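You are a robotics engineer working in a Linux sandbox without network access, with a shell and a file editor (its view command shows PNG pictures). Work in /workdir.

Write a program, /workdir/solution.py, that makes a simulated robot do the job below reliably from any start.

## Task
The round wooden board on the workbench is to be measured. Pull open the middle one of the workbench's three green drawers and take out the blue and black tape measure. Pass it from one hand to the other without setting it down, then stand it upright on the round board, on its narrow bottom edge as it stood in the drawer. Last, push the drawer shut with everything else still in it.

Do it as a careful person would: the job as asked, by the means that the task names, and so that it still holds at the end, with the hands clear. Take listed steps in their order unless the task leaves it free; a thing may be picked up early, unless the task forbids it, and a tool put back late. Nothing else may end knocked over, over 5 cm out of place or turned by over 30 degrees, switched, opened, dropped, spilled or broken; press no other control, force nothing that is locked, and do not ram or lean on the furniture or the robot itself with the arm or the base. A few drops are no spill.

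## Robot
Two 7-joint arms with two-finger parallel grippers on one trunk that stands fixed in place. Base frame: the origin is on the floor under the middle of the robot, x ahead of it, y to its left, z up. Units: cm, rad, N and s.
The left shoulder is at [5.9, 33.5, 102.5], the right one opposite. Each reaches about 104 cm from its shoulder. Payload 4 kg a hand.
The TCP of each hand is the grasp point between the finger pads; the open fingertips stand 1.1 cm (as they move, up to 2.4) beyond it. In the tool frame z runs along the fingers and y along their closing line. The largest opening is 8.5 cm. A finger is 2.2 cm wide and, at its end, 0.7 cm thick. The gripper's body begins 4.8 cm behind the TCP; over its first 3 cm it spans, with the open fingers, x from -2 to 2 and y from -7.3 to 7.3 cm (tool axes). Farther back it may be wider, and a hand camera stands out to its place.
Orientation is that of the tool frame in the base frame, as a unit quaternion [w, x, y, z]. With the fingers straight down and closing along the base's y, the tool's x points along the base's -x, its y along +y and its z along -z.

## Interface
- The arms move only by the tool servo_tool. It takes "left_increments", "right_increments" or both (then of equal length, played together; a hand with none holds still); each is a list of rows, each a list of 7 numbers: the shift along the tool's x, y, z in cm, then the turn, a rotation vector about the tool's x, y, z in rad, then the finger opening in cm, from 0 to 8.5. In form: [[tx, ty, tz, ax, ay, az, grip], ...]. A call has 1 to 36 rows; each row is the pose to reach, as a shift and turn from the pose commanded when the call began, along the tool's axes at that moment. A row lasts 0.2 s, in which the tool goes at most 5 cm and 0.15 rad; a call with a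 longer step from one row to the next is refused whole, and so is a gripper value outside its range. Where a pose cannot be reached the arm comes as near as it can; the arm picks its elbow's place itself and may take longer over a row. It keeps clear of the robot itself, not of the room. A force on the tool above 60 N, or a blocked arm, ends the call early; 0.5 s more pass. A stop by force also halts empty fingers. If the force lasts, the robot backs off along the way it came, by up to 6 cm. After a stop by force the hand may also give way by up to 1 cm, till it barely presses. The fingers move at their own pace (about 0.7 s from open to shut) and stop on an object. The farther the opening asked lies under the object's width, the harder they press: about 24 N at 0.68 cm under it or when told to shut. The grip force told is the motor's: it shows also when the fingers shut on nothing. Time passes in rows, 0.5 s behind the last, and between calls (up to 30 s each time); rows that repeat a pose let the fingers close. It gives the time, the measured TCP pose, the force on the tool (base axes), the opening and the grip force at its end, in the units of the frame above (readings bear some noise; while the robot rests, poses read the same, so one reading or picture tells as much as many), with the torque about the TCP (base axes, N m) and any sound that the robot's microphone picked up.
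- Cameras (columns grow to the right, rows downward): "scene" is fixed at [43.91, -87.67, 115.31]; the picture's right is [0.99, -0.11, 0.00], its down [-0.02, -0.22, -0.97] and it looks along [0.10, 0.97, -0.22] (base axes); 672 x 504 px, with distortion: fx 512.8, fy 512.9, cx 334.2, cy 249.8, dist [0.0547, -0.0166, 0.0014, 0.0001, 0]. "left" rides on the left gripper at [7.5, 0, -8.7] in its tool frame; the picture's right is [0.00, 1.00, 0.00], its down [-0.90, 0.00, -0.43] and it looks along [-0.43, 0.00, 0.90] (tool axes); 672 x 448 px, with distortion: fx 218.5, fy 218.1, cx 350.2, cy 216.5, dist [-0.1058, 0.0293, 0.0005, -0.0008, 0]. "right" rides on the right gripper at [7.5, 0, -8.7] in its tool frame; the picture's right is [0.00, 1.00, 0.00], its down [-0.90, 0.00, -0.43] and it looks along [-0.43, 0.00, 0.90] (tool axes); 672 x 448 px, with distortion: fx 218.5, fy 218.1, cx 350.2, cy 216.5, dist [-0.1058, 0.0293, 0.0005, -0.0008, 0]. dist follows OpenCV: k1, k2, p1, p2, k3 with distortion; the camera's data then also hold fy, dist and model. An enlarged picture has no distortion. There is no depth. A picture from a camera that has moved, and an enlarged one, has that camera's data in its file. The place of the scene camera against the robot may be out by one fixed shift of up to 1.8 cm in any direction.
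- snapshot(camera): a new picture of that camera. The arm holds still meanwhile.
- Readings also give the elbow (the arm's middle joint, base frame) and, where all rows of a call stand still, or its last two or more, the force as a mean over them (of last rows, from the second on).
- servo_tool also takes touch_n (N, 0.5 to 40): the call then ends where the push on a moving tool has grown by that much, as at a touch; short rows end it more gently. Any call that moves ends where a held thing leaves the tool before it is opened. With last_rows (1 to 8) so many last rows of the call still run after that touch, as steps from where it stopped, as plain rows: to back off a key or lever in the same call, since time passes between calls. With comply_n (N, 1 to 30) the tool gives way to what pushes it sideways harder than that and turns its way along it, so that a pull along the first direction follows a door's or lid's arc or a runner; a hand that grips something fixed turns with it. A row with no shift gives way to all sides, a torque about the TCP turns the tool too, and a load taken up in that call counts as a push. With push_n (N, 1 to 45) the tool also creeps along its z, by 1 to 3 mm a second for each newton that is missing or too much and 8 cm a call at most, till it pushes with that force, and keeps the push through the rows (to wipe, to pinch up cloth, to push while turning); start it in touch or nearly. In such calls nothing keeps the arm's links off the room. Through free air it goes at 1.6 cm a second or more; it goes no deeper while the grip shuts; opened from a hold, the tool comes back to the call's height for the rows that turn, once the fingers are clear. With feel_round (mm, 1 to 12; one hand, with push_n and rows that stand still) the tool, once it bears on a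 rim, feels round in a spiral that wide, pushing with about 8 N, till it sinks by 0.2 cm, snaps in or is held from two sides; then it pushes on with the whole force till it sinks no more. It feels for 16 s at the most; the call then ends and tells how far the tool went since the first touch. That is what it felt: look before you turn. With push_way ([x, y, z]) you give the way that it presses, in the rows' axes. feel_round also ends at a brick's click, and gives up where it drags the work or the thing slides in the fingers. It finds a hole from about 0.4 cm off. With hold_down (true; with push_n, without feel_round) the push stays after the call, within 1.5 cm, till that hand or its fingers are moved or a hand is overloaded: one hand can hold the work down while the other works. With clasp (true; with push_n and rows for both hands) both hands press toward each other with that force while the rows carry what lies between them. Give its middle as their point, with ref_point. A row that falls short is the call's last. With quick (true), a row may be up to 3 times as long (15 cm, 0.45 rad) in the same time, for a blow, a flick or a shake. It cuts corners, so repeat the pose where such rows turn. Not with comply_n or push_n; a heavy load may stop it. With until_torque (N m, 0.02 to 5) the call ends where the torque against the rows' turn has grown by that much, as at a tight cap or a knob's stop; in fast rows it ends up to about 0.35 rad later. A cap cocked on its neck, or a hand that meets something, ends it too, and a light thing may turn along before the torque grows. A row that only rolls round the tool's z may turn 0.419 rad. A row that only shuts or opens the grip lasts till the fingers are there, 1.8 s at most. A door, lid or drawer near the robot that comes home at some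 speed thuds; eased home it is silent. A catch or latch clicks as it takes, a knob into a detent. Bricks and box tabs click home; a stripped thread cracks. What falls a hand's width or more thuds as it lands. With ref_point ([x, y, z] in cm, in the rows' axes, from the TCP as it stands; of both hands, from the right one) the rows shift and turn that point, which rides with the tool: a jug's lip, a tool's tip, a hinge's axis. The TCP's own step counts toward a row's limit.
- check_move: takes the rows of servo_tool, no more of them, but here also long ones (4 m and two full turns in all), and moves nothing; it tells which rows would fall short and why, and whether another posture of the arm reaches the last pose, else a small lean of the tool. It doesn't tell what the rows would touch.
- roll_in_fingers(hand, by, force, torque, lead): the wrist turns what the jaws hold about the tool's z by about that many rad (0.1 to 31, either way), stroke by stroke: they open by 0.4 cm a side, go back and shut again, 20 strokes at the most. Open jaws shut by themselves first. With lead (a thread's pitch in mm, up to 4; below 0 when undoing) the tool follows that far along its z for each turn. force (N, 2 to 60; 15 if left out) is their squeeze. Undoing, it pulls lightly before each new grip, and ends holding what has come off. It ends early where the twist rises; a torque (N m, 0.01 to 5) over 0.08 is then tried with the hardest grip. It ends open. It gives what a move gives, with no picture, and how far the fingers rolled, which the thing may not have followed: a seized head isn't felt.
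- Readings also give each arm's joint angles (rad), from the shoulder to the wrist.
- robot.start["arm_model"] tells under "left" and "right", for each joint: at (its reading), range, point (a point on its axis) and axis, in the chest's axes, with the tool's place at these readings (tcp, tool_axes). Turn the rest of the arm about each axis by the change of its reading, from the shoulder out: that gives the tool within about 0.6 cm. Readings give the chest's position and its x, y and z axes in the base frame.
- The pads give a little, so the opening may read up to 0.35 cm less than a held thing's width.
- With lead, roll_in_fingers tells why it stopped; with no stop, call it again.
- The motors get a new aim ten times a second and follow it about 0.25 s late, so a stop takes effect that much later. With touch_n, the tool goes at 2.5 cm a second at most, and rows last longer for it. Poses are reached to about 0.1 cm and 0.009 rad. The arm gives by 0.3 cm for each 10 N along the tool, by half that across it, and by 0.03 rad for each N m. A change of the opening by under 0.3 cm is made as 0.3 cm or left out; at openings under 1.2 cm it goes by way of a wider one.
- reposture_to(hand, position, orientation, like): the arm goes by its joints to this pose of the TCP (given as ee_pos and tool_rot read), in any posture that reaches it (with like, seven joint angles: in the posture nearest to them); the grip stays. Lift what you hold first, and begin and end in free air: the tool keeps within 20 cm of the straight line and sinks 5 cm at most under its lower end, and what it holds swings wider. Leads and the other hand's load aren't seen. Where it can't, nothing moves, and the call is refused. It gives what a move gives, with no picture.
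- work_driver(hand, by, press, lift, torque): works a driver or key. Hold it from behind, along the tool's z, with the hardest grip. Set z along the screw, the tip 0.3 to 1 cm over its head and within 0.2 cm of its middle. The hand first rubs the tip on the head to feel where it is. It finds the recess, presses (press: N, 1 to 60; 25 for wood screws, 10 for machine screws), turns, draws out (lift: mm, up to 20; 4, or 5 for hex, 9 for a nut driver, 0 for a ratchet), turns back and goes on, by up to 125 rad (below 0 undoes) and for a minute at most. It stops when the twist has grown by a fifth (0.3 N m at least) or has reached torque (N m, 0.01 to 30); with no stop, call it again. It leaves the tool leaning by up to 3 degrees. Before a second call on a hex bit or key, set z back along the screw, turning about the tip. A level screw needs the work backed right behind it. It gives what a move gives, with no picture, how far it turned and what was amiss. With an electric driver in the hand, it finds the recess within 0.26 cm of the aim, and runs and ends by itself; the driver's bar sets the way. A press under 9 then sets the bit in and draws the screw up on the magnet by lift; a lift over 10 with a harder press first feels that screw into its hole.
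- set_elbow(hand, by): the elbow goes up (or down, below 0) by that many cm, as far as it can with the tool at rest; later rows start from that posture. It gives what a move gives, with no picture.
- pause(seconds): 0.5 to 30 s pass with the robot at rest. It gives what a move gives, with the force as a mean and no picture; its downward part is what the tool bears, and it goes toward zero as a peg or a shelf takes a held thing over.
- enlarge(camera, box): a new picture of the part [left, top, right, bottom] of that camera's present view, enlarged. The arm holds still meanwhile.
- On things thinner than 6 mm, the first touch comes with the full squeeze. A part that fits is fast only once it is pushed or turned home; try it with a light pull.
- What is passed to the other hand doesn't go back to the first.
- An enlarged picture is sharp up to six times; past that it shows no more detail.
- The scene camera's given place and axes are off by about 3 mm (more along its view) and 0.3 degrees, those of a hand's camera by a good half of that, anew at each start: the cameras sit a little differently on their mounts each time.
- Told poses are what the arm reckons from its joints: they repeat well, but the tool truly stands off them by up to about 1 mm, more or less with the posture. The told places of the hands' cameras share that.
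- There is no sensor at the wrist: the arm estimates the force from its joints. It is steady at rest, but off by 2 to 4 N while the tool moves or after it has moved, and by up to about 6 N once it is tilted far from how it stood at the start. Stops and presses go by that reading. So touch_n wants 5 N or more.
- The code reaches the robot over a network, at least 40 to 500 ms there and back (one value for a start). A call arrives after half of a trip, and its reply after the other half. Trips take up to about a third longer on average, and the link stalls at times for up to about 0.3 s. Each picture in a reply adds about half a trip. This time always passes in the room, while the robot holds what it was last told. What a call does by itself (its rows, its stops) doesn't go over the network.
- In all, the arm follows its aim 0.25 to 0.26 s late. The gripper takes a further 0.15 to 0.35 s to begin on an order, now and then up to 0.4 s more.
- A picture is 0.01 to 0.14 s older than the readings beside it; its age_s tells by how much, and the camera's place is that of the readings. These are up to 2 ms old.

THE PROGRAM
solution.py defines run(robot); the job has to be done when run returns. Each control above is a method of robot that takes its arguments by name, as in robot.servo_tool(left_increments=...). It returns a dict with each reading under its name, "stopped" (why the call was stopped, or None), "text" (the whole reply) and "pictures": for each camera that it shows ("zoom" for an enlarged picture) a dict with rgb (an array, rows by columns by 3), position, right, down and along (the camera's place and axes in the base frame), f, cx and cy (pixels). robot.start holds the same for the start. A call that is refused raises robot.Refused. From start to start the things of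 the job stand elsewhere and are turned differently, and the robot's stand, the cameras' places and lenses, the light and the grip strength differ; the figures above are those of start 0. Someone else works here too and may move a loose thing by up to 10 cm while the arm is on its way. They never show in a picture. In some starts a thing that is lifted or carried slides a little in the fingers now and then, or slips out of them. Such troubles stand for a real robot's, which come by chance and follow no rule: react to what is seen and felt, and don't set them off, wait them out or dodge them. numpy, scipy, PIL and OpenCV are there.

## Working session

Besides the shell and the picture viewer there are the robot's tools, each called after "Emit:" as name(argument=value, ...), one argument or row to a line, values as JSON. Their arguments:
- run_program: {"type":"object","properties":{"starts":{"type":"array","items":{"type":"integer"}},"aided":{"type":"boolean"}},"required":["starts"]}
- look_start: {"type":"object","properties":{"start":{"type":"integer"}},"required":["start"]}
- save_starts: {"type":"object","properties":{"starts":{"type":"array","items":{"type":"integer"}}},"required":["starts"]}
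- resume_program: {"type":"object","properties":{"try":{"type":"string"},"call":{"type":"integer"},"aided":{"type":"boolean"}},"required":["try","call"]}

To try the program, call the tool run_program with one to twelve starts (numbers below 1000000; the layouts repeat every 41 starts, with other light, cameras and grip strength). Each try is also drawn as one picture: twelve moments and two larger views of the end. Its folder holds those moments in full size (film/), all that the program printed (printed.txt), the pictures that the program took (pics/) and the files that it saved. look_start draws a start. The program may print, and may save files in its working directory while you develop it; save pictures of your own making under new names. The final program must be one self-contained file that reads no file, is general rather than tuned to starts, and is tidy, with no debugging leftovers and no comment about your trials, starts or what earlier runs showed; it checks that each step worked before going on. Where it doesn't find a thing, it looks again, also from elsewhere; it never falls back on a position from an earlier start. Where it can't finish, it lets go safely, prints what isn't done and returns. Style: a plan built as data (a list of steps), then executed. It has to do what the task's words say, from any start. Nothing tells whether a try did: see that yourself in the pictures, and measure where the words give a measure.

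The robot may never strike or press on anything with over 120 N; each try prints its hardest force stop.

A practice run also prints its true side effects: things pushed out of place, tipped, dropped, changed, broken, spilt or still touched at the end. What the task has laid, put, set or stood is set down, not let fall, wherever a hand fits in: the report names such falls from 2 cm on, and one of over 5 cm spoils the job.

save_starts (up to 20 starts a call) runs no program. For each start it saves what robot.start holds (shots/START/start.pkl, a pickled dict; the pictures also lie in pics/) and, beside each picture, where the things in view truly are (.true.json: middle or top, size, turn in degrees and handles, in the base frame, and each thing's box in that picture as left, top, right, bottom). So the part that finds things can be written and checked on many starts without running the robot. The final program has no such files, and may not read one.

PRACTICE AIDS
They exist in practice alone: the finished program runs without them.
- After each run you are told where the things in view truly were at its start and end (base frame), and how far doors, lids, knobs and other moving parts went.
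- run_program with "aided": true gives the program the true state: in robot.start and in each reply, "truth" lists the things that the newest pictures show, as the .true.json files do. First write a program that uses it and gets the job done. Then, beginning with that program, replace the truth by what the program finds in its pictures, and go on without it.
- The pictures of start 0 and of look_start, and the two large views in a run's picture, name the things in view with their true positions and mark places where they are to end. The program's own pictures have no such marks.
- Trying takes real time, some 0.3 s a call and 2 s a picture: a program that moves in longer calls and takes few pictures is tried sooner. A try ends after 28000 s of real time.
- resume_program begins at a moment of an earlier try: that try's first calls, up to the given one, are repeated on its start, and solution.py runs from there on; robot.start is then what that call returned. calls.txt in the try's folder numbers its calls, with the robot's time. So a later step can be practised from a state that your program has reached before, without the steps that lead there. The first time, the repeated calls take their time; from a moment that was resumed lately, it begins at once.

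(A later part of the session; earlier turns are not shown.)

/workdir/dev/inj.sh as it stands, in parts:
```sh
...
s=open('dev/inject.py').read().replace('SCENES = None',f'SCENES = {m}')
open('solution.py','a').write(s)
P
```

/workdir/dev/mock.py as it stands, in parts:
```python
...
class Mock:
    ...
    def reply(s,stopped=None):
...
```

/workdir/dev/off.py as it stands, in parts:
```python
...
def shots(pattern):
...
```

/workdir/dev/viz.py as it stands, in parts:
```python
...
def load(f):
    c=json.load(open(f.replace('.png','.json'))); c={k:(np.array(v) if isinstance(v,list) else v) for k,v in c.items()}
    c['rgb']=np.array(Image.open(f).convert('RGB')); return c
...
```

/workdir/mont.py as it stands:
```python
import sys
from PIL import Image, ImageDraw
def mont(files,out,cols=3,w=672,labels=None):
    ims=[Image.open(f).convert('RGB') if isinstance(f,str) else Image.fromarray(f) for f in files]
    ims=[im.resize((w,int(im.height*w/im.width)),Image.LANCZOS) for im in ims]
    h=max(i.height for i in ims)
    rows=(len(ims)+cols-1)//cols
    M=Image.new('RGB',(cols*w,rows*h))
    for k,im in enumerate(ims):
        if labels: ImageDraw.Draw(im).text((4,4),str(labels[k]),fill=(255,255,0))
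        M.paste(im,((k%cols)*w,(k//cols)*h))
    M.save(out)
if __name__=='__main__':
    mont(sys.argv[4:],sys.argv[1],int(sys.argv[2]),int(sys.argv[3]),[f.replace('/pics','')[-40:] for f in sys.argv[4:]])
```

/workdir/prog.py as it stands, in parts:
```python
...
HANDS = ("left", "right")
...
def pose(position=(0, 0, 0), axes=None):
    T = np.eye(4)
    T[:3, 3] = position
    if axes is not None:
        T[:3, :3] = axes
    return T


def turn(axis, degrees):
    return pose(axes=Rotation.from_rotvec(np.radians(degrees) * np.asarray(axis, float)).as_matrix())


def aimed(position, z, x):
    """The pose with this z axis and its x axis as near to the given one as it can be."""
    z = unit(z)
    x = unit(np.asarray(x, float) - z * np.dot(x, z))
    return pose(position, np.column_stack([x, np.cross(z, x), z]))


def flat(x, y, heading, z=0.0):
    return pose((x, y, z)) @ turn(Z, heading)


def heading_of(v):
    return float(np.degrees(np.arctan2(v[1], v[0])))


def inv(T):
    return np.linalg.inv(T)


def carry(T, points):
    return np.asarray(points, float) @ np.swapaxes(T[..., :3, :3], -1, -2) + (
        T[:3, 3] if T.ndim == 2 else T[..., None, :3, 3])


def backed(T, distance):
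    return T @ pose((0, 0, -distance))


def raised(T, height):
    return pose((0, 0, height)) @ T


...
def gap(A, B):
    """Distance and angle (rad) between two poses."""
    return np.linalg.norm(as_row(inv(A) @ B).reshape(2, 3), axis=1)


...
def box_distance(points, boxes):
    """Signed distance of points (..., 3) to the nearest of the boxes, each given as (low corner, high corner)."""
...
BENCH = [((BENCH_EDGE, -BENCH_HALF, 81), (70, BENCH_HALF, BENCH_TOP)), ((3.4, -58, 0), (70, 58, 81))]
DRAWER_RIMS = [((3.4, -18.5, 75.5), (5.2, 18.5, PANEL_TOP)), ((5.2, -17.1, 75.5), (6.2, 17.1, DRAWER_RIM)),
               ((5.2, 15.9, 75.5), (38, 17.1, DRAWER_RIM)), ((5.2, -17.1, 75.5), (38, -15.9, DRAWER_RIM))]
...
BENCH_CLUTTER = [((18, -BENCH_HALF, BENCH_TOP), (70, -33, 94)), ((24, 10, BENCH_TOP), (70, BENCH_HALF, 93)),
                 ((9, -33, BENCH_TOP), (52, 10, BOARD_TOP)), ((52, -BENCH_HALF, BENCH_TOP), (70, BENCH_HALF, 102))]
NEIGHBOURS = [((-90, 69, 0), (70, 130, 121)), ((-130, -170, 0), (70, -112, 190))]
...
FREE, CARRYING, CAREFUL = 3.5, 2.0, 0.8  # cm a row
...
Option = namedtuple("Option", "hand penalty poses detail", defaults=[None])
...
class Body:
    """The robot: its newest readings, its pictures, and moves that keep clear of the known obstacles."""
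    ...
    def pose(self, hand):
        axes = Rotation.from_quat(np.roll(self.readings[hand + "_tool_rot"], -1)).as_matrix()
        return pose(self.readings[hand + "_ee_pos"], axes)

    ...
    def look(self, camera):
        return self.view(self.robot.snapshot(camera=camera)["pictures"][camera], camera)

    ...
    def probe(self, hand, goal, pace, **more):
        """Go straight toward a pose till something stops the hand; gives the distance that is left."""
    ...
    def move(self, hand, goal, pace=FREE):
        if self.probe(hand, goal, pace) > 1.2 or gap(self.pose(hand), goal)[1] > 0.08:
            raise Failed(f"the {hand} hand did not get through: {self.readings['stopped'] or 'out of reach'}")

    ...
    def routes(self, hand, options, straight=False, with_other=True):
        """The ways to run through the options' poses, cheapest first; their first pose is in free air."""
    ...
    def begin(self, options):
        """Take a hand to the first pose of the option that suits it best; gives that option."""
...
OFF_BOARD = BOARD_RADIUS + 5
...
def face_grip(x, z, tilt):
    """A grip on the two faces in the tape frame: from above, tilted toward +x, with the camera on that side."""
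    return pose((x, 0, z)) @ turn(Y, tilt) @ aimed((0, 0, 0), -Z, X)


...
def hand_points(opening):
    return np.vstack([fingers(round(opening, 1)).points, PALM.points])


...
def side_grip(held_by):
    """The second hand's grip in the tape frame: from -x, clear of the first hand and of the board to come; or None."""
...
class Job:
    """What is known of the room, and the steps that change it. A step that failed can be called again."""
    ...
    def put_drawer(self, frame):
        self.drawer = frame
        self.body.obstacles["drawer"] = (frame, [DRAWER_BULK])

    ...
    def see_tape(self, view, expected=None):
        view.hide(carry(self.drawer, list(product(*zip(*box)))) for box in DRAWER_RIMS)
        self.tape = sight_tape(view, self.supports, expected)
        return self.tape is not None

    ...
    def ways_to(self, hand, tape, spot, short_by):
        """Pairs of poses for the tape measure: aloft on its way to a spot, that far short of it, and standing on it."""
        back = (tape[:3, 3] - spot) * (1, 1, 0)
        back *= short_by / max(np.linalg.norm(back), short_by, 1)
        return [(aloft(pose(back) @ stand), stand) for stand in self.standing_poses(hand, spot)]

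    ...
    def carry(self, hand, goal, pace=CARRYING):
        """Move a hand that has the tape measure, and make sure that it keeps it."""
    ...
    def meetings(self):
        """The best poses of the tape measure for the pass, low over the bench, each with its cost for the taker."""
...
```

```bash
cd /workdir; for s in 26 14 3; do echo "--- $s"; grep -v "^    " runs/024_start$s/log.txt | cut -c1-170 | tail -n +4 | uniq -f2; done; grep "^    " runs/024_start26/log.txt | tail -14 | cut -c1-150
```

```text
--- 26
[2 2s] == pull the middle drawer open
[16 44s] see_drawer True s=22.02 err [-0.29 -0.08]
[16 44s] see_tape [15.47 -2.49 72.  ] -91 up=1 err [-0.02 -0.11 -0.1 ] yaw 0 tilt 0/1
[16 44s] == open it as far as is needed
[16 44s] == take the tape measure out
[21 62s] see_tape [15.47 -2.15 72.  ] -90 up=1 err [ 0.32 -0.1  -0.1 ] yaw 1 tilt 0/1
[27 79s] == pass it to the other hand
--- 14
[4 9s] == pull the middle drawer open
[18 46s] see_drawer True s=29.46 err [0.05 0.09]
[18 46s] see_tape [10.13 12.04 72.  ] 66 up=1 err [ 0.19  0.02 -0.1 ] yaw -2 tilt 0/1
[18 46s] == open it as far as is needed
[18 46s] == take the tape measure out
[21 54s] see_tape [10.38 12.31 72.  ] 68 up=1 err [-0.15  0.14 -0.1 ] yaw 0 tilt 0/1
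[27 69s] == pass it to the other hand
[29 74s] INJECT [('pass', 1, 0)] at [ 10. -12.  93.]
[34 82s] == pass it to the other hand
[41 95s] see_board True 0.4 [ 91.75 -18.72  87.  ] err [ 0.75 -0.38]
[41 95s] see_tape [ 40.66 -11.8   88.4 ] 85 up=1 err [ 0.15 -0.2  -0.1 ] yaw 2 tilt 0/1
[42 102s] == pass it to the other hand
--- 3
[3 7s] == pull the middle drawer open
[16 43s] see_drawer True s=22.35 err [0.03 0.08]
[16 43s] see_tape [13.44  8.31 72.  ] -167 up=1 err [-0.21 -0.13 -0.1 ] yaw 2 tilt 0/1
[16 43s] == open it as far as is needed
[16 43s] == take the tape measure out
[21 62s] see_tape [13.49  8.33 72.  ] -167 up=1 err [-0.16 -0.13 -0.1 ] yaw 2 tilt 0/1
[27 78s] serv left stopped in row 4 (left hand): the held thing left the tool; the commanded pose is now the measured one
[28 79s] == take the tape measure out
[32 85s] see_board False 0.4 [ 90.39 -17.8   87.  ] err [ 0.01 -0.1 ]
[32 85s] see_tape [10.79  9.59 70.2 ] -180 up=0 err [-0.03  0.   -0.  ] yaw 0 tilt 90/90
[32 85s] == take the tape measure out
    27 serv r p=[42.51 27.29 95.86] w=8.53,3.19 G=30.8 F=[ 0.6  0.1 -4.7] q=[ 0.81  1.06  0.01  0.51  2.61 -1.55  1.55]
    28 serv r p=[42.5  27.31 95.86] w=8.53,3.19 G=30.6 F=[ 0.6  0.1 -3.9] q=[ 0.81  1.06  0.01  0.52  2.61 -1.55  1.55]
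    29 serv r p=[50.39 39.83 95.07] w=8.53,3.19 G=30.5 F=[ 0.5  0.4 -4. ] q=[ 1.    0.91  0.04  1.12  2.53 -0.26  1.76]
    30 serv r p=[50.41 39.83 95.09] w=8.53,3.19 G=30.3 F=[ 1.   0.3 -4.2] q=[ 1.    0.91  0.04  1.12  2.53 -0.26  1.76]
    31 serv r p=[50.4  39.75 95.13] w=8.53,3.19 G=30.5 F=[ 0.5  0.7 -4.5] q=[ 1.    0.9   0.04  1.14  2.53 -0.24  1.76]
    32 serv r p=[50.41 39.74 95.1 ] w=8.53,3.19 G=30.6 F=[ 0.5  0.7 -4.3] q=[ 1.    0.9   0.04  1.14  2.53 -0.24  1.76]
    33 serv r p=[50.38 39.8  94.98] w=8.53,3.19 G=31.4 F=[ 0.3  0.5 -4.1] q=[ 1.01  0.91  0.06  1.12  2.53 -0.27  1.75]
    34 serv r p=[50.4  39.79 95.02] w=8.53,3.19 G=30.8 F=[ 0.4  0.4 -4.2] q=[ 1.01  0.91  0.06  1.12  2.53 -0.27  1.75]
    35 serv r p=[50.49 39.7  95.13] w=8.53,3.19 G=30.3 F=[ 0.9  0.8 -4.2] q=[ 1.    0.9   0.05  1.13  2.53 -0.25  1.76]
    36 serv r p=[50.47 39.71 95.12] w=8.53,3.19 G=31.1 F=[ 1.   0.7 -4.4] q=[ 1.    0.9   0.05  1.13  2.53 -0.25  1.76]
    37 serv r p=[50.41 39.81 95.02] w=8.53,3.19 G=30.7 F=[ 0.6  0.1 -4.1] q=[ 1.    0.91  0.04  1.13  2.53 -0.26  1.76]
    38 serv r p=[50.42 39.81 95.03] w=8.53,3.19 G=31.0 F=[ 0.5  0.1 -4.2] q=[ 1.    0.91  0.04  1.13  2.53 -0.26  1.76]
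    39 serv r p=[50.51 39.75 95.02] w=8.53,3.19 G=30.8 F=[ 0.3  0.2 -4.6] q=[ 1.    0.91  0.04  1.13  2.53 -0.26  1.76]
    40 serv r p=[50.5  39.76 95.03] w=8.53,3.19 G=30.6 F=[ 0.2  0.3 -4.6] q=[ 1.    0.91  0.04  1.13  2.53 -0.26  1.76]
```

```bash
cd /workdir; sed -n '/== stand/,$p' runs/024_start33/log.txt | cut -c1-135; for s in 13 9 38 5; do echo "--- $s";  sed -n '/== stand/,/== move/p' runs/024_start$s/log.txt | grep -v "^    " | cut -c1-130; done
```

```text
[38 98s] == stand it on the round board
    39 serv l p=[ 34.98  58.02 110.04] w=8.53,3.2 G=0.1 F=[ 0.9  0.5 -0.1] q=[ 0.3   0.43  1.54  1.53 -0.43  1.6  -1.05]
    40 serv r p=[66.11 11.9  91.74] w=8.53,3.2 G=33.8 F=[ 0.7 -1.7 -0.6] q=[ 0.98  1.09  0.93  1.75 -2.47  1.25  2.57]
    41 serv r p=[77.65  5.02 92.14] w=8.53,3.2 G=34.1 F=[ 1.4 -0.4 -3.3] q=[ 1.01  1.06  0.85  1.58 -2.79  0.53  2.18]
[41 105s] INJECT pinch [('stan', 1, 99, 0.9)] at [22.64 -7.54 93.06]
    42 serv r p=[77.69  4.99 92.16] w=8.53,3.64 G=0.0 F=[ 1.1 -2.9 -0.8] q=[ 1.01  1.06  0.85  1.58 -2.79  0.53  2.18]
    43 serv r p=[77.69  5.   92.19] w=8.53,3.25 G=32.8 F=[ 0.7 -1.6 -0.2] q=[ 1.01  1.06  0.85  1.58 -2.79  0.53  2.17]
    44 serv r p=[79.12  4.13 92.19] w=8.53,3.2 G=33.4 F=[ 1.4 -1.5  0.6] q=[ 0.99  1.06  0.83  1.53 -2.79  0.43  2.13]
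    46 serv r p=[79.56  4.48 92.17] w=8.53,3.2 G=34.1 F=[-0.9 -2.9  1.9] q=[ 1.04  1.13  0.92  1.53 -2.89  0.49  2.11]
    47 serv r p=[79.69  4.55 92.07] w=8.53,3.2 G=33.6 F=[ 0.7 -1.3  1.5] q=[ 1.04  1.13  0.92  1.53 -2.9   0.5   2.1 ]
[47 113s] serv right stopped in row 7 (right hand): the force on the tool changed by as much as was asked; the commanded pose now lies 
    48 serv r p=[79.64  4.5  92.04] w=8.53,3.2 G=33.7 F=[ 1.4 -1.5  1.2] q=[ 1.04  1.14  0.93  1.53 -2.9   0.51  2.1 ]
[48 115s] serv right stopped in row 7 (right hand): the force on the tool changed by as much as was asked; the commanded pose now lies 
    49 serv r p=[79.63  4.51 92.05] w=8.53,3.2 G=33.4 F=[ 1.  -1.1  0.1] q=[ 1.04  1.14  0.93  1.53 -2.9   0.51  2.1 ]
    50 serv r p=[79.62  4.55 92.05] w=8.53,6.03 G=0.1 F=[ 1.2 -0.4  0.4] q=[ 1.04  1.14  0.93  1.53 -2.9   0.5   2.1 ]
    51 serv r p=[74.28  2.69 94.12] w=8.53,6.03 G=0.2 F=[ 1.2 -0.2 -1. ] q=[ 1.15  1.06  0.99  1.74 -2.9   0.59  2.12]
    52 serv r p=[ 68.84   0.93 102.17] w=8.53,8.53 G=0.0 F=[ 0.8 -1.3 -1.6] q=[ 1.28  0.83  1.08  1.9  -2.77  0.53  2.13]
[53 122s] see_board True 0.4 [87.67 -6.31 87.  ] err [-0.17 -0.29]
[53 122s] see_tape [52.45 -7.64 88.4 ] 19 up=1 err [-0.04 -0.21 -0.1 ] yaw 1 tilt 0/1
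    54 repo r p=[79.78  4.73 98.45] w=8.53,8.53 G=0.0 F=[ 0.4 -0.5 -0.4] q=[ 1.01  0.97  0.95  1.38 -1.83  0.35  1.17]
    55 serv r p=[79.79  4.7  97.68] w=8.53,8.53 G=0.0 F=[ 1.  -1.2  0.5] q=[ 1.02  0.99  0.97  1.39 -1.91  0.35  1.24]
[56 130s] see_tape [52.43 -7.73 88.4 ] 19 up=1 
    57 serv r p=[79.82  4.62 97.49] w=8.53,5.04 G=0.1 F=[ 0.4 -1.3 -0.2] q=[ 1.02  1.    0.98  1.4  -1.96  0.37  1.27]
    58 serv r p=[79.7   4.68 93.56] w=8.53,5.04 G=0.2 F=[ 0.4 -1.6  1.4] q=[ 1.03  1.08  1.    1.41 -2.1   0.4   1.35]
    59 serv r p=[79.81  4.56 89.46] w=8.53,5.04 G=0.1 F=[-0.3 -1.5  1.1] q=[ 1.05  1.19  1.06  1.44 -2.29  0.47  1.44]
    60 serv r p=[79.82  4.56 89.43] w=8.53,3.2 G=33.8 F=[-0.4 -1.3  0.8] q=[ 1.05  1.19  1.07  1.44 -2.29  0.47  1.44]
    61 serv r p=[79.77  4.69 97.54] w=8.53,3.2 G=33.5 F=[ 0.4 -1.3 -3.7] q=[ 1.01  0.99  0.96  1.39 -1.92  0.36  1.25]
    62 serv r p=[79.81  4.62 98.57] w=8.53,1.85 G=1.7 F=[-0.2 -1.8  0. ] q=[ 1.01  0.97  0.94  1.38 -1.85  0.34  1.2 ]
[62 144s] serv right stopped in row 1 (right hand): the held thing left the tool; the commanded pose is now the measured one
    63 serv r p=[79.8   4.63 98.55] w=8.53,0.0 G=24.6 F=[ 0.1 -1.7  0.2] q=[ 1.01  0.97  0.94  1.38 -1.85  0.34  1.2 ]
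[63 146s] == stand it on the round board
    64 serv r p=[79.79  4.63 98.54] w=8.53,0.0 G=24.2 F=[ 0.1 -1.7  0.2] q=[ 1.01  0.97  0.94  1.38 -1.85  0.34  1.2 ]
    65 serv r p=[ 66.28   4.59 105.42] w=8.53,0.0 G=24.6 F=[ 0.1 -1.  -0.4] q=[ 0.94  0.94  1.14  0.65 -0.75  1.51  2.82]
    66 serv r p=[ 66.24   4.64 105.47] w=8.53,8.53 G=0.1 F=[ 0.  -0.8  0. ] q=[ 0.94  0.94  1.14  0.65 -0.75  1.51  2.82]
[67 155s] see_board True 0.4 [87.27 -6.71 87.  ] err [0.23 0.11]
[67 155s] see_tape [51.18 -5.52 86.6 ] -19 up=0 err [0.2  0.   0.03] yaw -0 tilt 90/90
[67 155s] == stand it on the round board
[67 155s] == stand it on the round board
[67 155s] == stand it on the round board
[67 155s] == stand it on the round board
--- 13
[38 100s] == stand it on the round board
[41 111s] INJECT pinch [('stan', 1, 99, 0.7)] at [25.03  4.28 93.39]
[47 121s] serv right stopped in row 7 (right hand): the force on the tool changed by as much as was asked; the commanded pose now 
[48 123s] serv right stopped in row 6 (right hand): the force on the tool changed by as much as was asked; the commanded pose now 
[53 129s] see_board True 0.4 [ 65.44 -78.12  87.  ] 
[53 129s] see_tape [60.38 -4.78 88.4 ] 143 up=1 
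[56 137s] see_tape [60.34 -4.76 88.4 ] 144 up=1 
[65 154s] see_board True 0.15 [ 65.44 -77.55  87.  ] 
[67 157s] see_board True 0.04 [ 65.44 -77.55  87.  ] err [-0.14 -0.05]
[67 157s] see_hold moved [ 0.06 -0.49 -0.16] err [ 0.12 -0.    0.32] yaw 1 tilt 0/0 prior err [ 0.18 -0.   -0.17] yaw 1 tilt 0/0
[69 164s] serv right stopped in row 26 (right hand): the force on the tool changed by as much as was asked; the commanded pose now
[74 171s] see_board True 0.4 [ 65.44 -77.55  87.  ] err [-0.14 -0.05]
[74 171s] see_tape [ 67.9  -16.52  90.4 ] 143 up=1 err [ 0.06  0.23 -0.1 ] yaw 0 tilt 0/1
[74 171s] == move the hands away
--- 9
[37 97s] == stand it on the round board
[40 105s] INJECT pinch [('stan', 1, 99, 0.8)] at [17.77 -4.92 92.96]
[46 115s] serv right stopped in row 6 (right hand): the force on the tool changed by as much as was asked; the commanded pose now 
[47 116s] serv right stopped in row 5 (right hand): the force on the tool changed by as much as was asked; the commanded pose now 
[52 124s] see_board True 0.4 [ 93.45 -16.03  87.  ] err [ 0.15 -0.57]
[52 124s] see_tape [48.97 -6.1  88.4 ] -154 up=1 err [ 0.01  0.46 -0.1 ] yaw 1 tilt 0/1
[55 131s] see_tape [49.1  -6.06 88.4 ] -154 up=1 
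[64 149s] see_board True 0.15 [ 93.45 -16.03  87.  ] 
[66 152s] see_board True 0.04 [ 93.45 -16.03  87.  ] err [ 0.15 -0.57]
[66 152s] see_hold moved [-0.15 -0.18  0.49] err [0.16 0.02 0.15] yaw -0 tilt 0/1 prior err [ 0.01  0.02 -0.03] yaw -0 tilt 0/1
[68 160s] serv right stopped in row 27 (right hand): the force on the tool changed by as much as was asked; the commanded pose now
[73 168s] see_board True 0.4 [ 93.45 -16.43  87.  ] err [ 0.15 -0.17]
[73 168s] see_tape [ 61.62 -13.84  90.4 ] -155 up=1 err [ 0.04  0.41 -0.1 ] yaw -1 tilt 0/1
[73 168s] == move the hands away
--- 38
[36 87s] == stand it on the round board
[39 96s] INJECT pinch [('stan', 1, 99, 0.6)] at [10.33 -0.52 92.89]
[45 104s] serv right stopped in row 6 (right hand): the force on the tool changed by as much as was asked; the commanded pose now 
[46 106s] serv right stopped in row 6 (right hand): the force on the tool changed by as much as was asked; the commanded pose now 
[51 114s] see_board True 0.4 [72.31 -2.61 87.  ] err [ 0.19 -0.09]
[51 114s] see_tape [33.01 -0.54 88.4 ] 55 up=1 err [-0.04  0.01 -0.1 ] yaw -0 tilt 0/1
[54 120s] see_tape [33.03 -0.58 88.4 ] 56 up=1 
[63 138s] see_board True 0.15 [72.31 -2.61 87.  ] 
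[65 141s] see_board True 0.04 [72.71 -3.01 87.  ] err [-0.21  0.31]
[65 141s] see_hold moved [-0.09 -0.02  2.09] err [ 0.01 -0.13 -0.02] yaw -0 tilt 2/0 prior err [-0.08 -0.13 -0.04] yaw -0 tilt 0/0
[67 148s] serv right stopped in row 26 (right hand): the force on the tool changed by as much as was asked; the commanded pose now
[72 155s] see_board True 0.4 [72.31 -2.61 87.  ] err [ 0.19 -0.09]
[72 155s] see_tape [ 43.72 -10.56  90.4 ] -5 up=1 err [-0.11  0.02 -0.1 ] yaw -0 tilt 0/1
[72 155s] == move the hands away
--- 5
[36 89s] == stand it on the round board
[40 99s] see_board True 0.15 [ 90.66 -11.39  87.  ] 
[41 101s] INJECT pinch [('stan', 2, 99, 0.45)] at [22.22 -8.97 93.  ]
[45 106s] see_board True 0.04 [ 91.06 -10.99  87.  ] err [-0.86 -0.11]
[45 106s] see_hold moved [-0.05 -1.54  1.01] err [ 0.06  0.1  -1.2 ] yaw 0 tilt 1/1 prior err [-0.02  0.11 -2.74] yaw 0 tilt 0/1
[47 110s] serv right stopped in row 8 (right hand): the force on the tool changed by as much as was asked; the commanded pose now 
[48 112s] serv right stopped in row 7 (right hand): the force on the tool changed by as much as was asked; the commanded pose now 
[53 119s] see_board True 0.4 [ 90.66 -10.99  87.  ] err [-0.46 -0.11]
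[53 119s] see_tape [ 59.16 -14.24  90.4 ] 180 up=1 err [ 0.29  0.13 -0.1 ] yaw 1 tilt 0/1
[53 119s] == move the hands away
```

```bash
cd /workdir; python3 - <<'E'
import glob,re
n=0
for d in sorted(glob.glob('runs/0*')):
    try: L=open(d+'/log.txt').read().split('\n')
    except: continue
    n+=1; step=None; out=[]
    for i,l in enumerate(L):
        if '==' in l: step=l.split('== ')[1][:4]
        if 'left the tool' in l and not any('INJECT [' in x for x in L[max(0,i-8):i]):
            nxt=next((x for x in L[i:] if 'see_tape [' in x),'')
            prev=next((x for x in L[i::-1] if x.startswith('    ')),'')
            out.append(f"{step} {re.search(r'row [0-9]+',l).group(0)} z={prev.split(']')[0].split()[-1]} -> {nxt.split('see_tape')[-1][:40]}")
    if out: print(d[5:],out)
print(n)
E
cat t6.py
```

```text
015_start32 ['take row 6 z=79.82 ->  [16.32 11.63 72.  ] 174 up=1 err [-0.23', 'pass row 13 z=96.72 ->  [32.01 -0.3  88.4 ] 91 up=1 ']
016_start10279 ['take row 7 z=80.58 ->  [17.22 12.   72.  ] 180 up=1 ']
016_start34 ['stan row 7 z=93.68 ->  [42.98  4.7  88.4 ] 75 up=1 ']
018_start1 ['stan row 5 z=93.29 ->  [37.69 10.25 88.4 ] -89 up=1 err [ 0.16']
018_start2 ['pass row 14 z=96.05 ->  [33.04 10.36 88.4 ] 93 up=1 ', 'pass row 11 z=99.07 ->  [28.2  11.18 86.6 ] 37 up=0 err [ 0.39 ']
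022_start13 ['pass row 24 z=94.83 ->  [41.13 24.76 88.4 ] -96 up=1 ']
022_start5 ['stan row 10 z=96.58 ->  [ 49.3  -19.81  88.4 ] -152 up=1 err [-']
023_start1256 ['take row 8 z=81.25 ->  [15.75 -3.65 72.  ] -78 up=1 ']
024_start3 ['take row 4 z=88.6 ->  [10.79  9.59 70.2 ] -180 up=0 err [-0.0']
024_start33 ['stan row 1 z=98.57 ->  [51.18 -5.52 86.6 ] -19 up=0 err [0.2  ']
85
import sys; sys.path[:0]=['/workdir','/workdir/dev']
from drop import *
import drop
drop.ATTEMPTS=2
plain=Body.choose
def choose(b,options,straight=False):
    try: return plain(b,options,straight)
    except Blocked:
        print('BLOCKED in',[f.name for f in traceback.extract_stack()[-6:-1]],len(options))
        if options:
            h=options[0].hand
            for k in range(1,len(options[0].poses)+1):
                print('  poses',k,len(b.routes(h,[o._replace(poses=o.poses[:k]) for o in options],straight)),'best comfort of this pose',min(b.comfort(h,o.poses[k-1]) for o in options[::3]), 'dist',level_distance(options[0].poses[k-1][:3,3],b.arms[h].shoulder).round())
        raise
Body.choose=choose
for a in sys.argv[1:]:
    i,p,seed=a.split(','); m=case(int(i),PHASES[p],int(seed))
```

```bash
cd /workdir; export OMP_NUM_THREADS=1 OPENBLAS_NUM_THREADS=1; grep "^    " runs/024_start26/log.txt | head -29 | tail -14 | cut -c1-150; cat > t13.py <<'E'
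import sys; sys.path[:0]=['/workdir','/workdir/dev']
from off import *
from mock import Mock
s=list(shots('024_start26'))[-1]; m=Mock(26); job=Job(m); vars(job).update(s['known']); b=job.body
b.obstacles['bench']=(job.bench,BENCH+BENCH_CLUTTER+NEIGHBOURS); job.put_drawer(job.drawer)
m.q['left']=np.array([s['readings']['left_joint angles']]); m.q['right']=np.array([[1.0,0.91,0.04,1.12,2.53,-0.26,1.76]]); b.readings=m.reply()
job.giver,job.taker='right','left'; job.tape=job.drawer@flat(15.47,-2.15,-90-heading_of(job.drawer[:3,0]),72)
print('board',carry(inv(job.bench),job.board), 'left at',b.pose('left')[:3,3])
for c,P in job.meetings(): print(round(c,1),carry(inv(job.bench),P[:3,3]),round(heading_of(P[:3,0])),round(np.degrees(np.arccos(P[2,2]))))
P=min((p for c,p in job.meetings()),key=lambda p:gap(p@face_grip(1,2.6,10),b.pose('right'))@[1,10]); print(P[:3,3])
grip=side_grip(inv(P)@b.pose('right')); print(grip[:3,3],np.degrees(np.arccos(-grip[2,2])))
opts=[Option('left',0,[backed(P@grip,13),P@grip,short@grip,stand@grip]) for short,stand in job.ways_to('left',P,job.board,OFF_BOARD)]
for k in (1,2,3,4): print(k,[[round(r.cost,1) for r in b.routes('left',[o._replace(poses=o.poses[:k]) for o in opts],with_other=w)[:2]] for w in (True,False)])
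E
python3 t13.py
```

```text
    18 repo r p=[ 52.66  51.73 120.68] w=8.53,8.48 G=0.1 F=[ 1.   0.1 -2.4] q=[ 0.87  1.1  -0.17  0.46  1.88 -0.49  1.96]
    19 repo r p=[42.62 27.37 95.85] w=8.53,8.48 G=0.0 F=[-0.5  0.2 -1.5] q=[ 0.81  1.07  0.01  0.5   2.61 -1.55  1.55]
    20 serv r p=[42.46 27.31 82.86] w=8.53,8.48 G=0.1 F=[ 0.6  1.7 -1.4] q=[ 0.81  1.15  0.02  0.74  2.58 -1.28  1.71]
    22 serv r p=[42.34 27.6  82.89] w=8.53,5.0 G=0.1 F=[ 0.1  1.5 -0.5] q=[ 0.81  1.16  0.02  0.72  2.57 -1.29  1.72]
    23 serv r p=[42.36 27.61 78.87] w=8.53,5.0 G=0.0 F=[ 0.4  0.8 -1.8] q=[ 0.8   1.21 -0.01  0.74  2.59 -1.23  1.75]
    24 serv r p=[42.34 27.62 74.86] w=8.53,5.0 G=0.1 F=[-0.4  2.2 -1.4] q=[ 0.81  1.27 -0.01  0.73  2.58 -1.19  1.77]
    25 serv r p=[42.35 27.61 74.87] w=8.53,3.19 G=31.1 F=[-0.5  1.8 -1.3] q=[ 0.81  1.27 -0.01  0.73  2.58 -1.19  1.77]
    26 serv r p=[42.28 27.62 82.85] w=8.53,3.19 G=31.0 F=[ 0.4  0.3 -3.8] q=[ 0.81  1.16  0.02  0.72  2.58 -1.29  1.71]
    27 serv r p=[42.51 27.29 95.86] w=8.53,3.19 G=30.8 F=[ 0.6  0.1 -4.7] q=[ 0.81  1.06  0.01  0.51  2.61 -1.55  1.55]
    28 serv r p=[42.5  27.31 95.86] w=8.53,3.19 G=30.6 F=[ 0.6  0.1 -3.9] q=[ 0.81  1.06  0.01  0.52  2.61 -1.55  1.55]
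    29 serv r p=[50.39 39.83 95.07] w=8.53,3.19 G=30.5 F=[ 0.5  0.4 -4. ] q=[ 1.    0.91  0.04  1.12  2.53 -0.26  1.76]
    30 serv r p=[50.41 39.83 95.09] w=8.53,3.19 G=30.3 F=[ 1.   0.3 -4.2] q=[ 1.    0.91  0.04  1.12  2.53 -0.26  1.76]
    31 serv r p=[50.4  39.75 95.13] w=8.53,3.19 G=30.5 F=[ 0.5  0.7 -4.5] q=[ 1.    0.9   0.04  1.14  2.53 -0.24  1.76]
    32 serv r p=[50.41 39.74 95.1 ] w=8.53,3.19 G=30.6 F=[ 0.5  0.7 -4.3] q=[ 1.    0.9   0.04  1.14  2.53 -0.24  1.76]
board [28. -9. 87.] left at [ 12.76  71.   110.  ]
4.7 [10. -0. 93.] -65 44
4.8 [ 10. -36.  93.] -65 44
4.9 [ 10. -36.  93.] -40 44
5.1 [ 10. -36.  93.] -90 44
6.0 [ 10. -24.  93.] -90 44
7.4 [10. 12. 93.] -65 44
[51.76 41.6  93.  ]
[-1.8  0.  -0.3] 53.99999999999999
1 [[np.float64(0.6), np.float64(0.6)], [np.float64(0.6), np.float64(0.6)]]
2 [[np.float64(0.6), np.float64(0.6)], [np.float64(0.6), np.float64(0.6)]]
3 [[np.float64(5.5)], [np.float64(3.3)]]
4 [[], [np.float64(3.3)]]
```

```bash
cd /workdir; tail -5 runs/024_start3/calls.txt | cut -c1-200; python3 - <<'E'
import pickle,numpy as np
s=pickle.load(open('runs/024_start3/shots.pkl','rb'))[-1]; st=pickle.load(open('shots/3/start.pkl','rb'))
K={k:v.tolist() for k,v in s['known'].items()}
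src=open('prog.py').read()+f'''
np.set_printoptions(precision=2,suppress=True)
K={K}
def run(robot):
    st=dict(robot.start); st.update(arm_model={st['arm_model']},**{{"chest position":{st['chest position']},"chest axes":{st['chest axes']}}})
    class R:
        start=st
        def __getattr__(s,n):
            if n=='Refused': return robot.Refused
            def f(**k):
                r=getattr(robot,n)(**k); print(n,r.get('left_ee_pos'),r.get('left_force'),r.get('left_gripper_width'),r.get('stopped'),[(t['name'],t['centre'],t['yaw'],t['tilt']) for t in r.get('truth',[]) if r.get('pictures') and t['name'][:4] in('tape','penc','fold')]); return r
            return f
    job=Job.__new__(Job); vars(job).update({{k:np.array(v) for k,v in K.items()}}); b=job.body=Body(R()); job.tries=dict.fromkeys(HANDS,0)
    b.obstacles['bench']=(job.bench,BENCH+BENCH_CLUTTER+NEIGHBOURS); job.put_drawer(job.drawer); hand='left'
    job.see_tape(b.look(hand)); tape=job.tape; x,y,z=carry(inv(job.drawer),tape[:3,3]); print(x,y,z)
    way=job.drawer[:3,:2]@(np.clip((x,y),(14.5,-8),(np.inf,8))-(x,y))
    opts=[]
    for h in range(0,360,90):
        T=aimed(tape[:3,3]+(0,0,1.6+2.3),-Z,(job.drawer@turn(Z,h))[:3,0])
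        pts=carry(T,hand_points(1.6)); room=box_distance(carry(inv(job.drawer),pts),DRAWER_RIMS).min(); print(h,room)
        if room>.3: opts.append(Option(hand,0,[raised(T,20),T,pose(way)@T]))
    o=b.begin(opts); T=o.poses[1]; b.orders[hand]=1.6; b.move(hand,raised(T,1.5),CAREFUL)
    b.probe(hand,raised(T,-1),0.12,touch_n=6)
    b.probe(hand,pose(way)@b.pose(hand),0.25,push_n=10)
    b.probe(hand,raised(b.pose(hand),15),CARRYING); b.grip(hand,8.5); job.see_tape(b.look(hand)); print(carry(inv(job.drawer),job.tape[:3,3]))
'''
open('solution.py','w').write(src)
E
```

```text
28 79.1 s servo_tool
29 80.7 s servo_tool
30 82.2 s servo_tool
31 84.6 s servo_tool
32 84.8 s snapshot
```

Emit:
resume_program(
  try="024_start3",
  call=32,
  aided=true,
)

```text
start 3: the program ran to its end; ended at 107 s after 8 calls; force stops 0; side effects: tape tipped; tape was dropped, not set down; tape measure was let fall 9 cm into its place; picture: runs/025_start3/film.png
truly, at the start (base frame, cm): measuring drawer middle [71.9, -2.0, 71.5], slid to 0.0 (shut 0.0, open 32.0); cherry cheese board middle [90.4, -17.9, 86.0], turned 5.0 degrees
truly, at the end (base frame, cm): 
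truly, parts that move: measuring drawer slides from 0 (shut) to 320 (open) mm: 0 at the start, 0 to 224.3 on the way, 224.2 at the end; abrasives drawer slides from 0 (shut) to 320 (open) mm: 0 at the start, 0 to 0 on the way, 0 at the end; finishes cupboard door turns from 0 (shut) to 105 (open) degrees: 0 at the start, 0 to 0 on the way, 0 at the end; calliper leg turns from 0 (shut) to 70 (open) degrees: 0 at the start, 0 to 0 on the way, 0 at the end
snapshot None None None None [('tape measure', [39.7, 7.5, 70.2], 180.0, 90), ('pencil', [40.1, -7.0, 69.0], 95.0, 0), ('folding rule', [49.1, -5.0, 70.3], 90.0, 0)]
10.84889693480648 9.59824865018489 70.19999999999999
0 1.981191583048397
90 0.1623514802610222
180 1.981191583048397
270 0.1623514802610222
servo_tool [39.77, 7.49, 94.01] [0.4, 0.2, -1.4] 8.48 None []
servo_tool [39.79, 7.51, 75.63] [0.6, -0.2, 1.6] 1.6 None []
servo_tool [39.79, 7.52, 74.24] [-0.2, -0.2, 1.5] 1.6 stopped in row 16 (left hand): the force on the tool changed by as much as was asked; the commanded pose now lies on the row's line, as far along as the tool got []
servo_tool [43.59, 5.77, 74.23] [-2.0, -2.0, 13.2] 1.6 None []
servo_tool [43.49, 5.73, 88.7] [0.4, 0.3, -1.7] 1.6 None []
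servo_tool [43.48, 5.72, 88.65] [0.3, 0.3, -1.7] 8.52 None []
snapshot None None None None []
[14.6   7.93 70.2 ]
```

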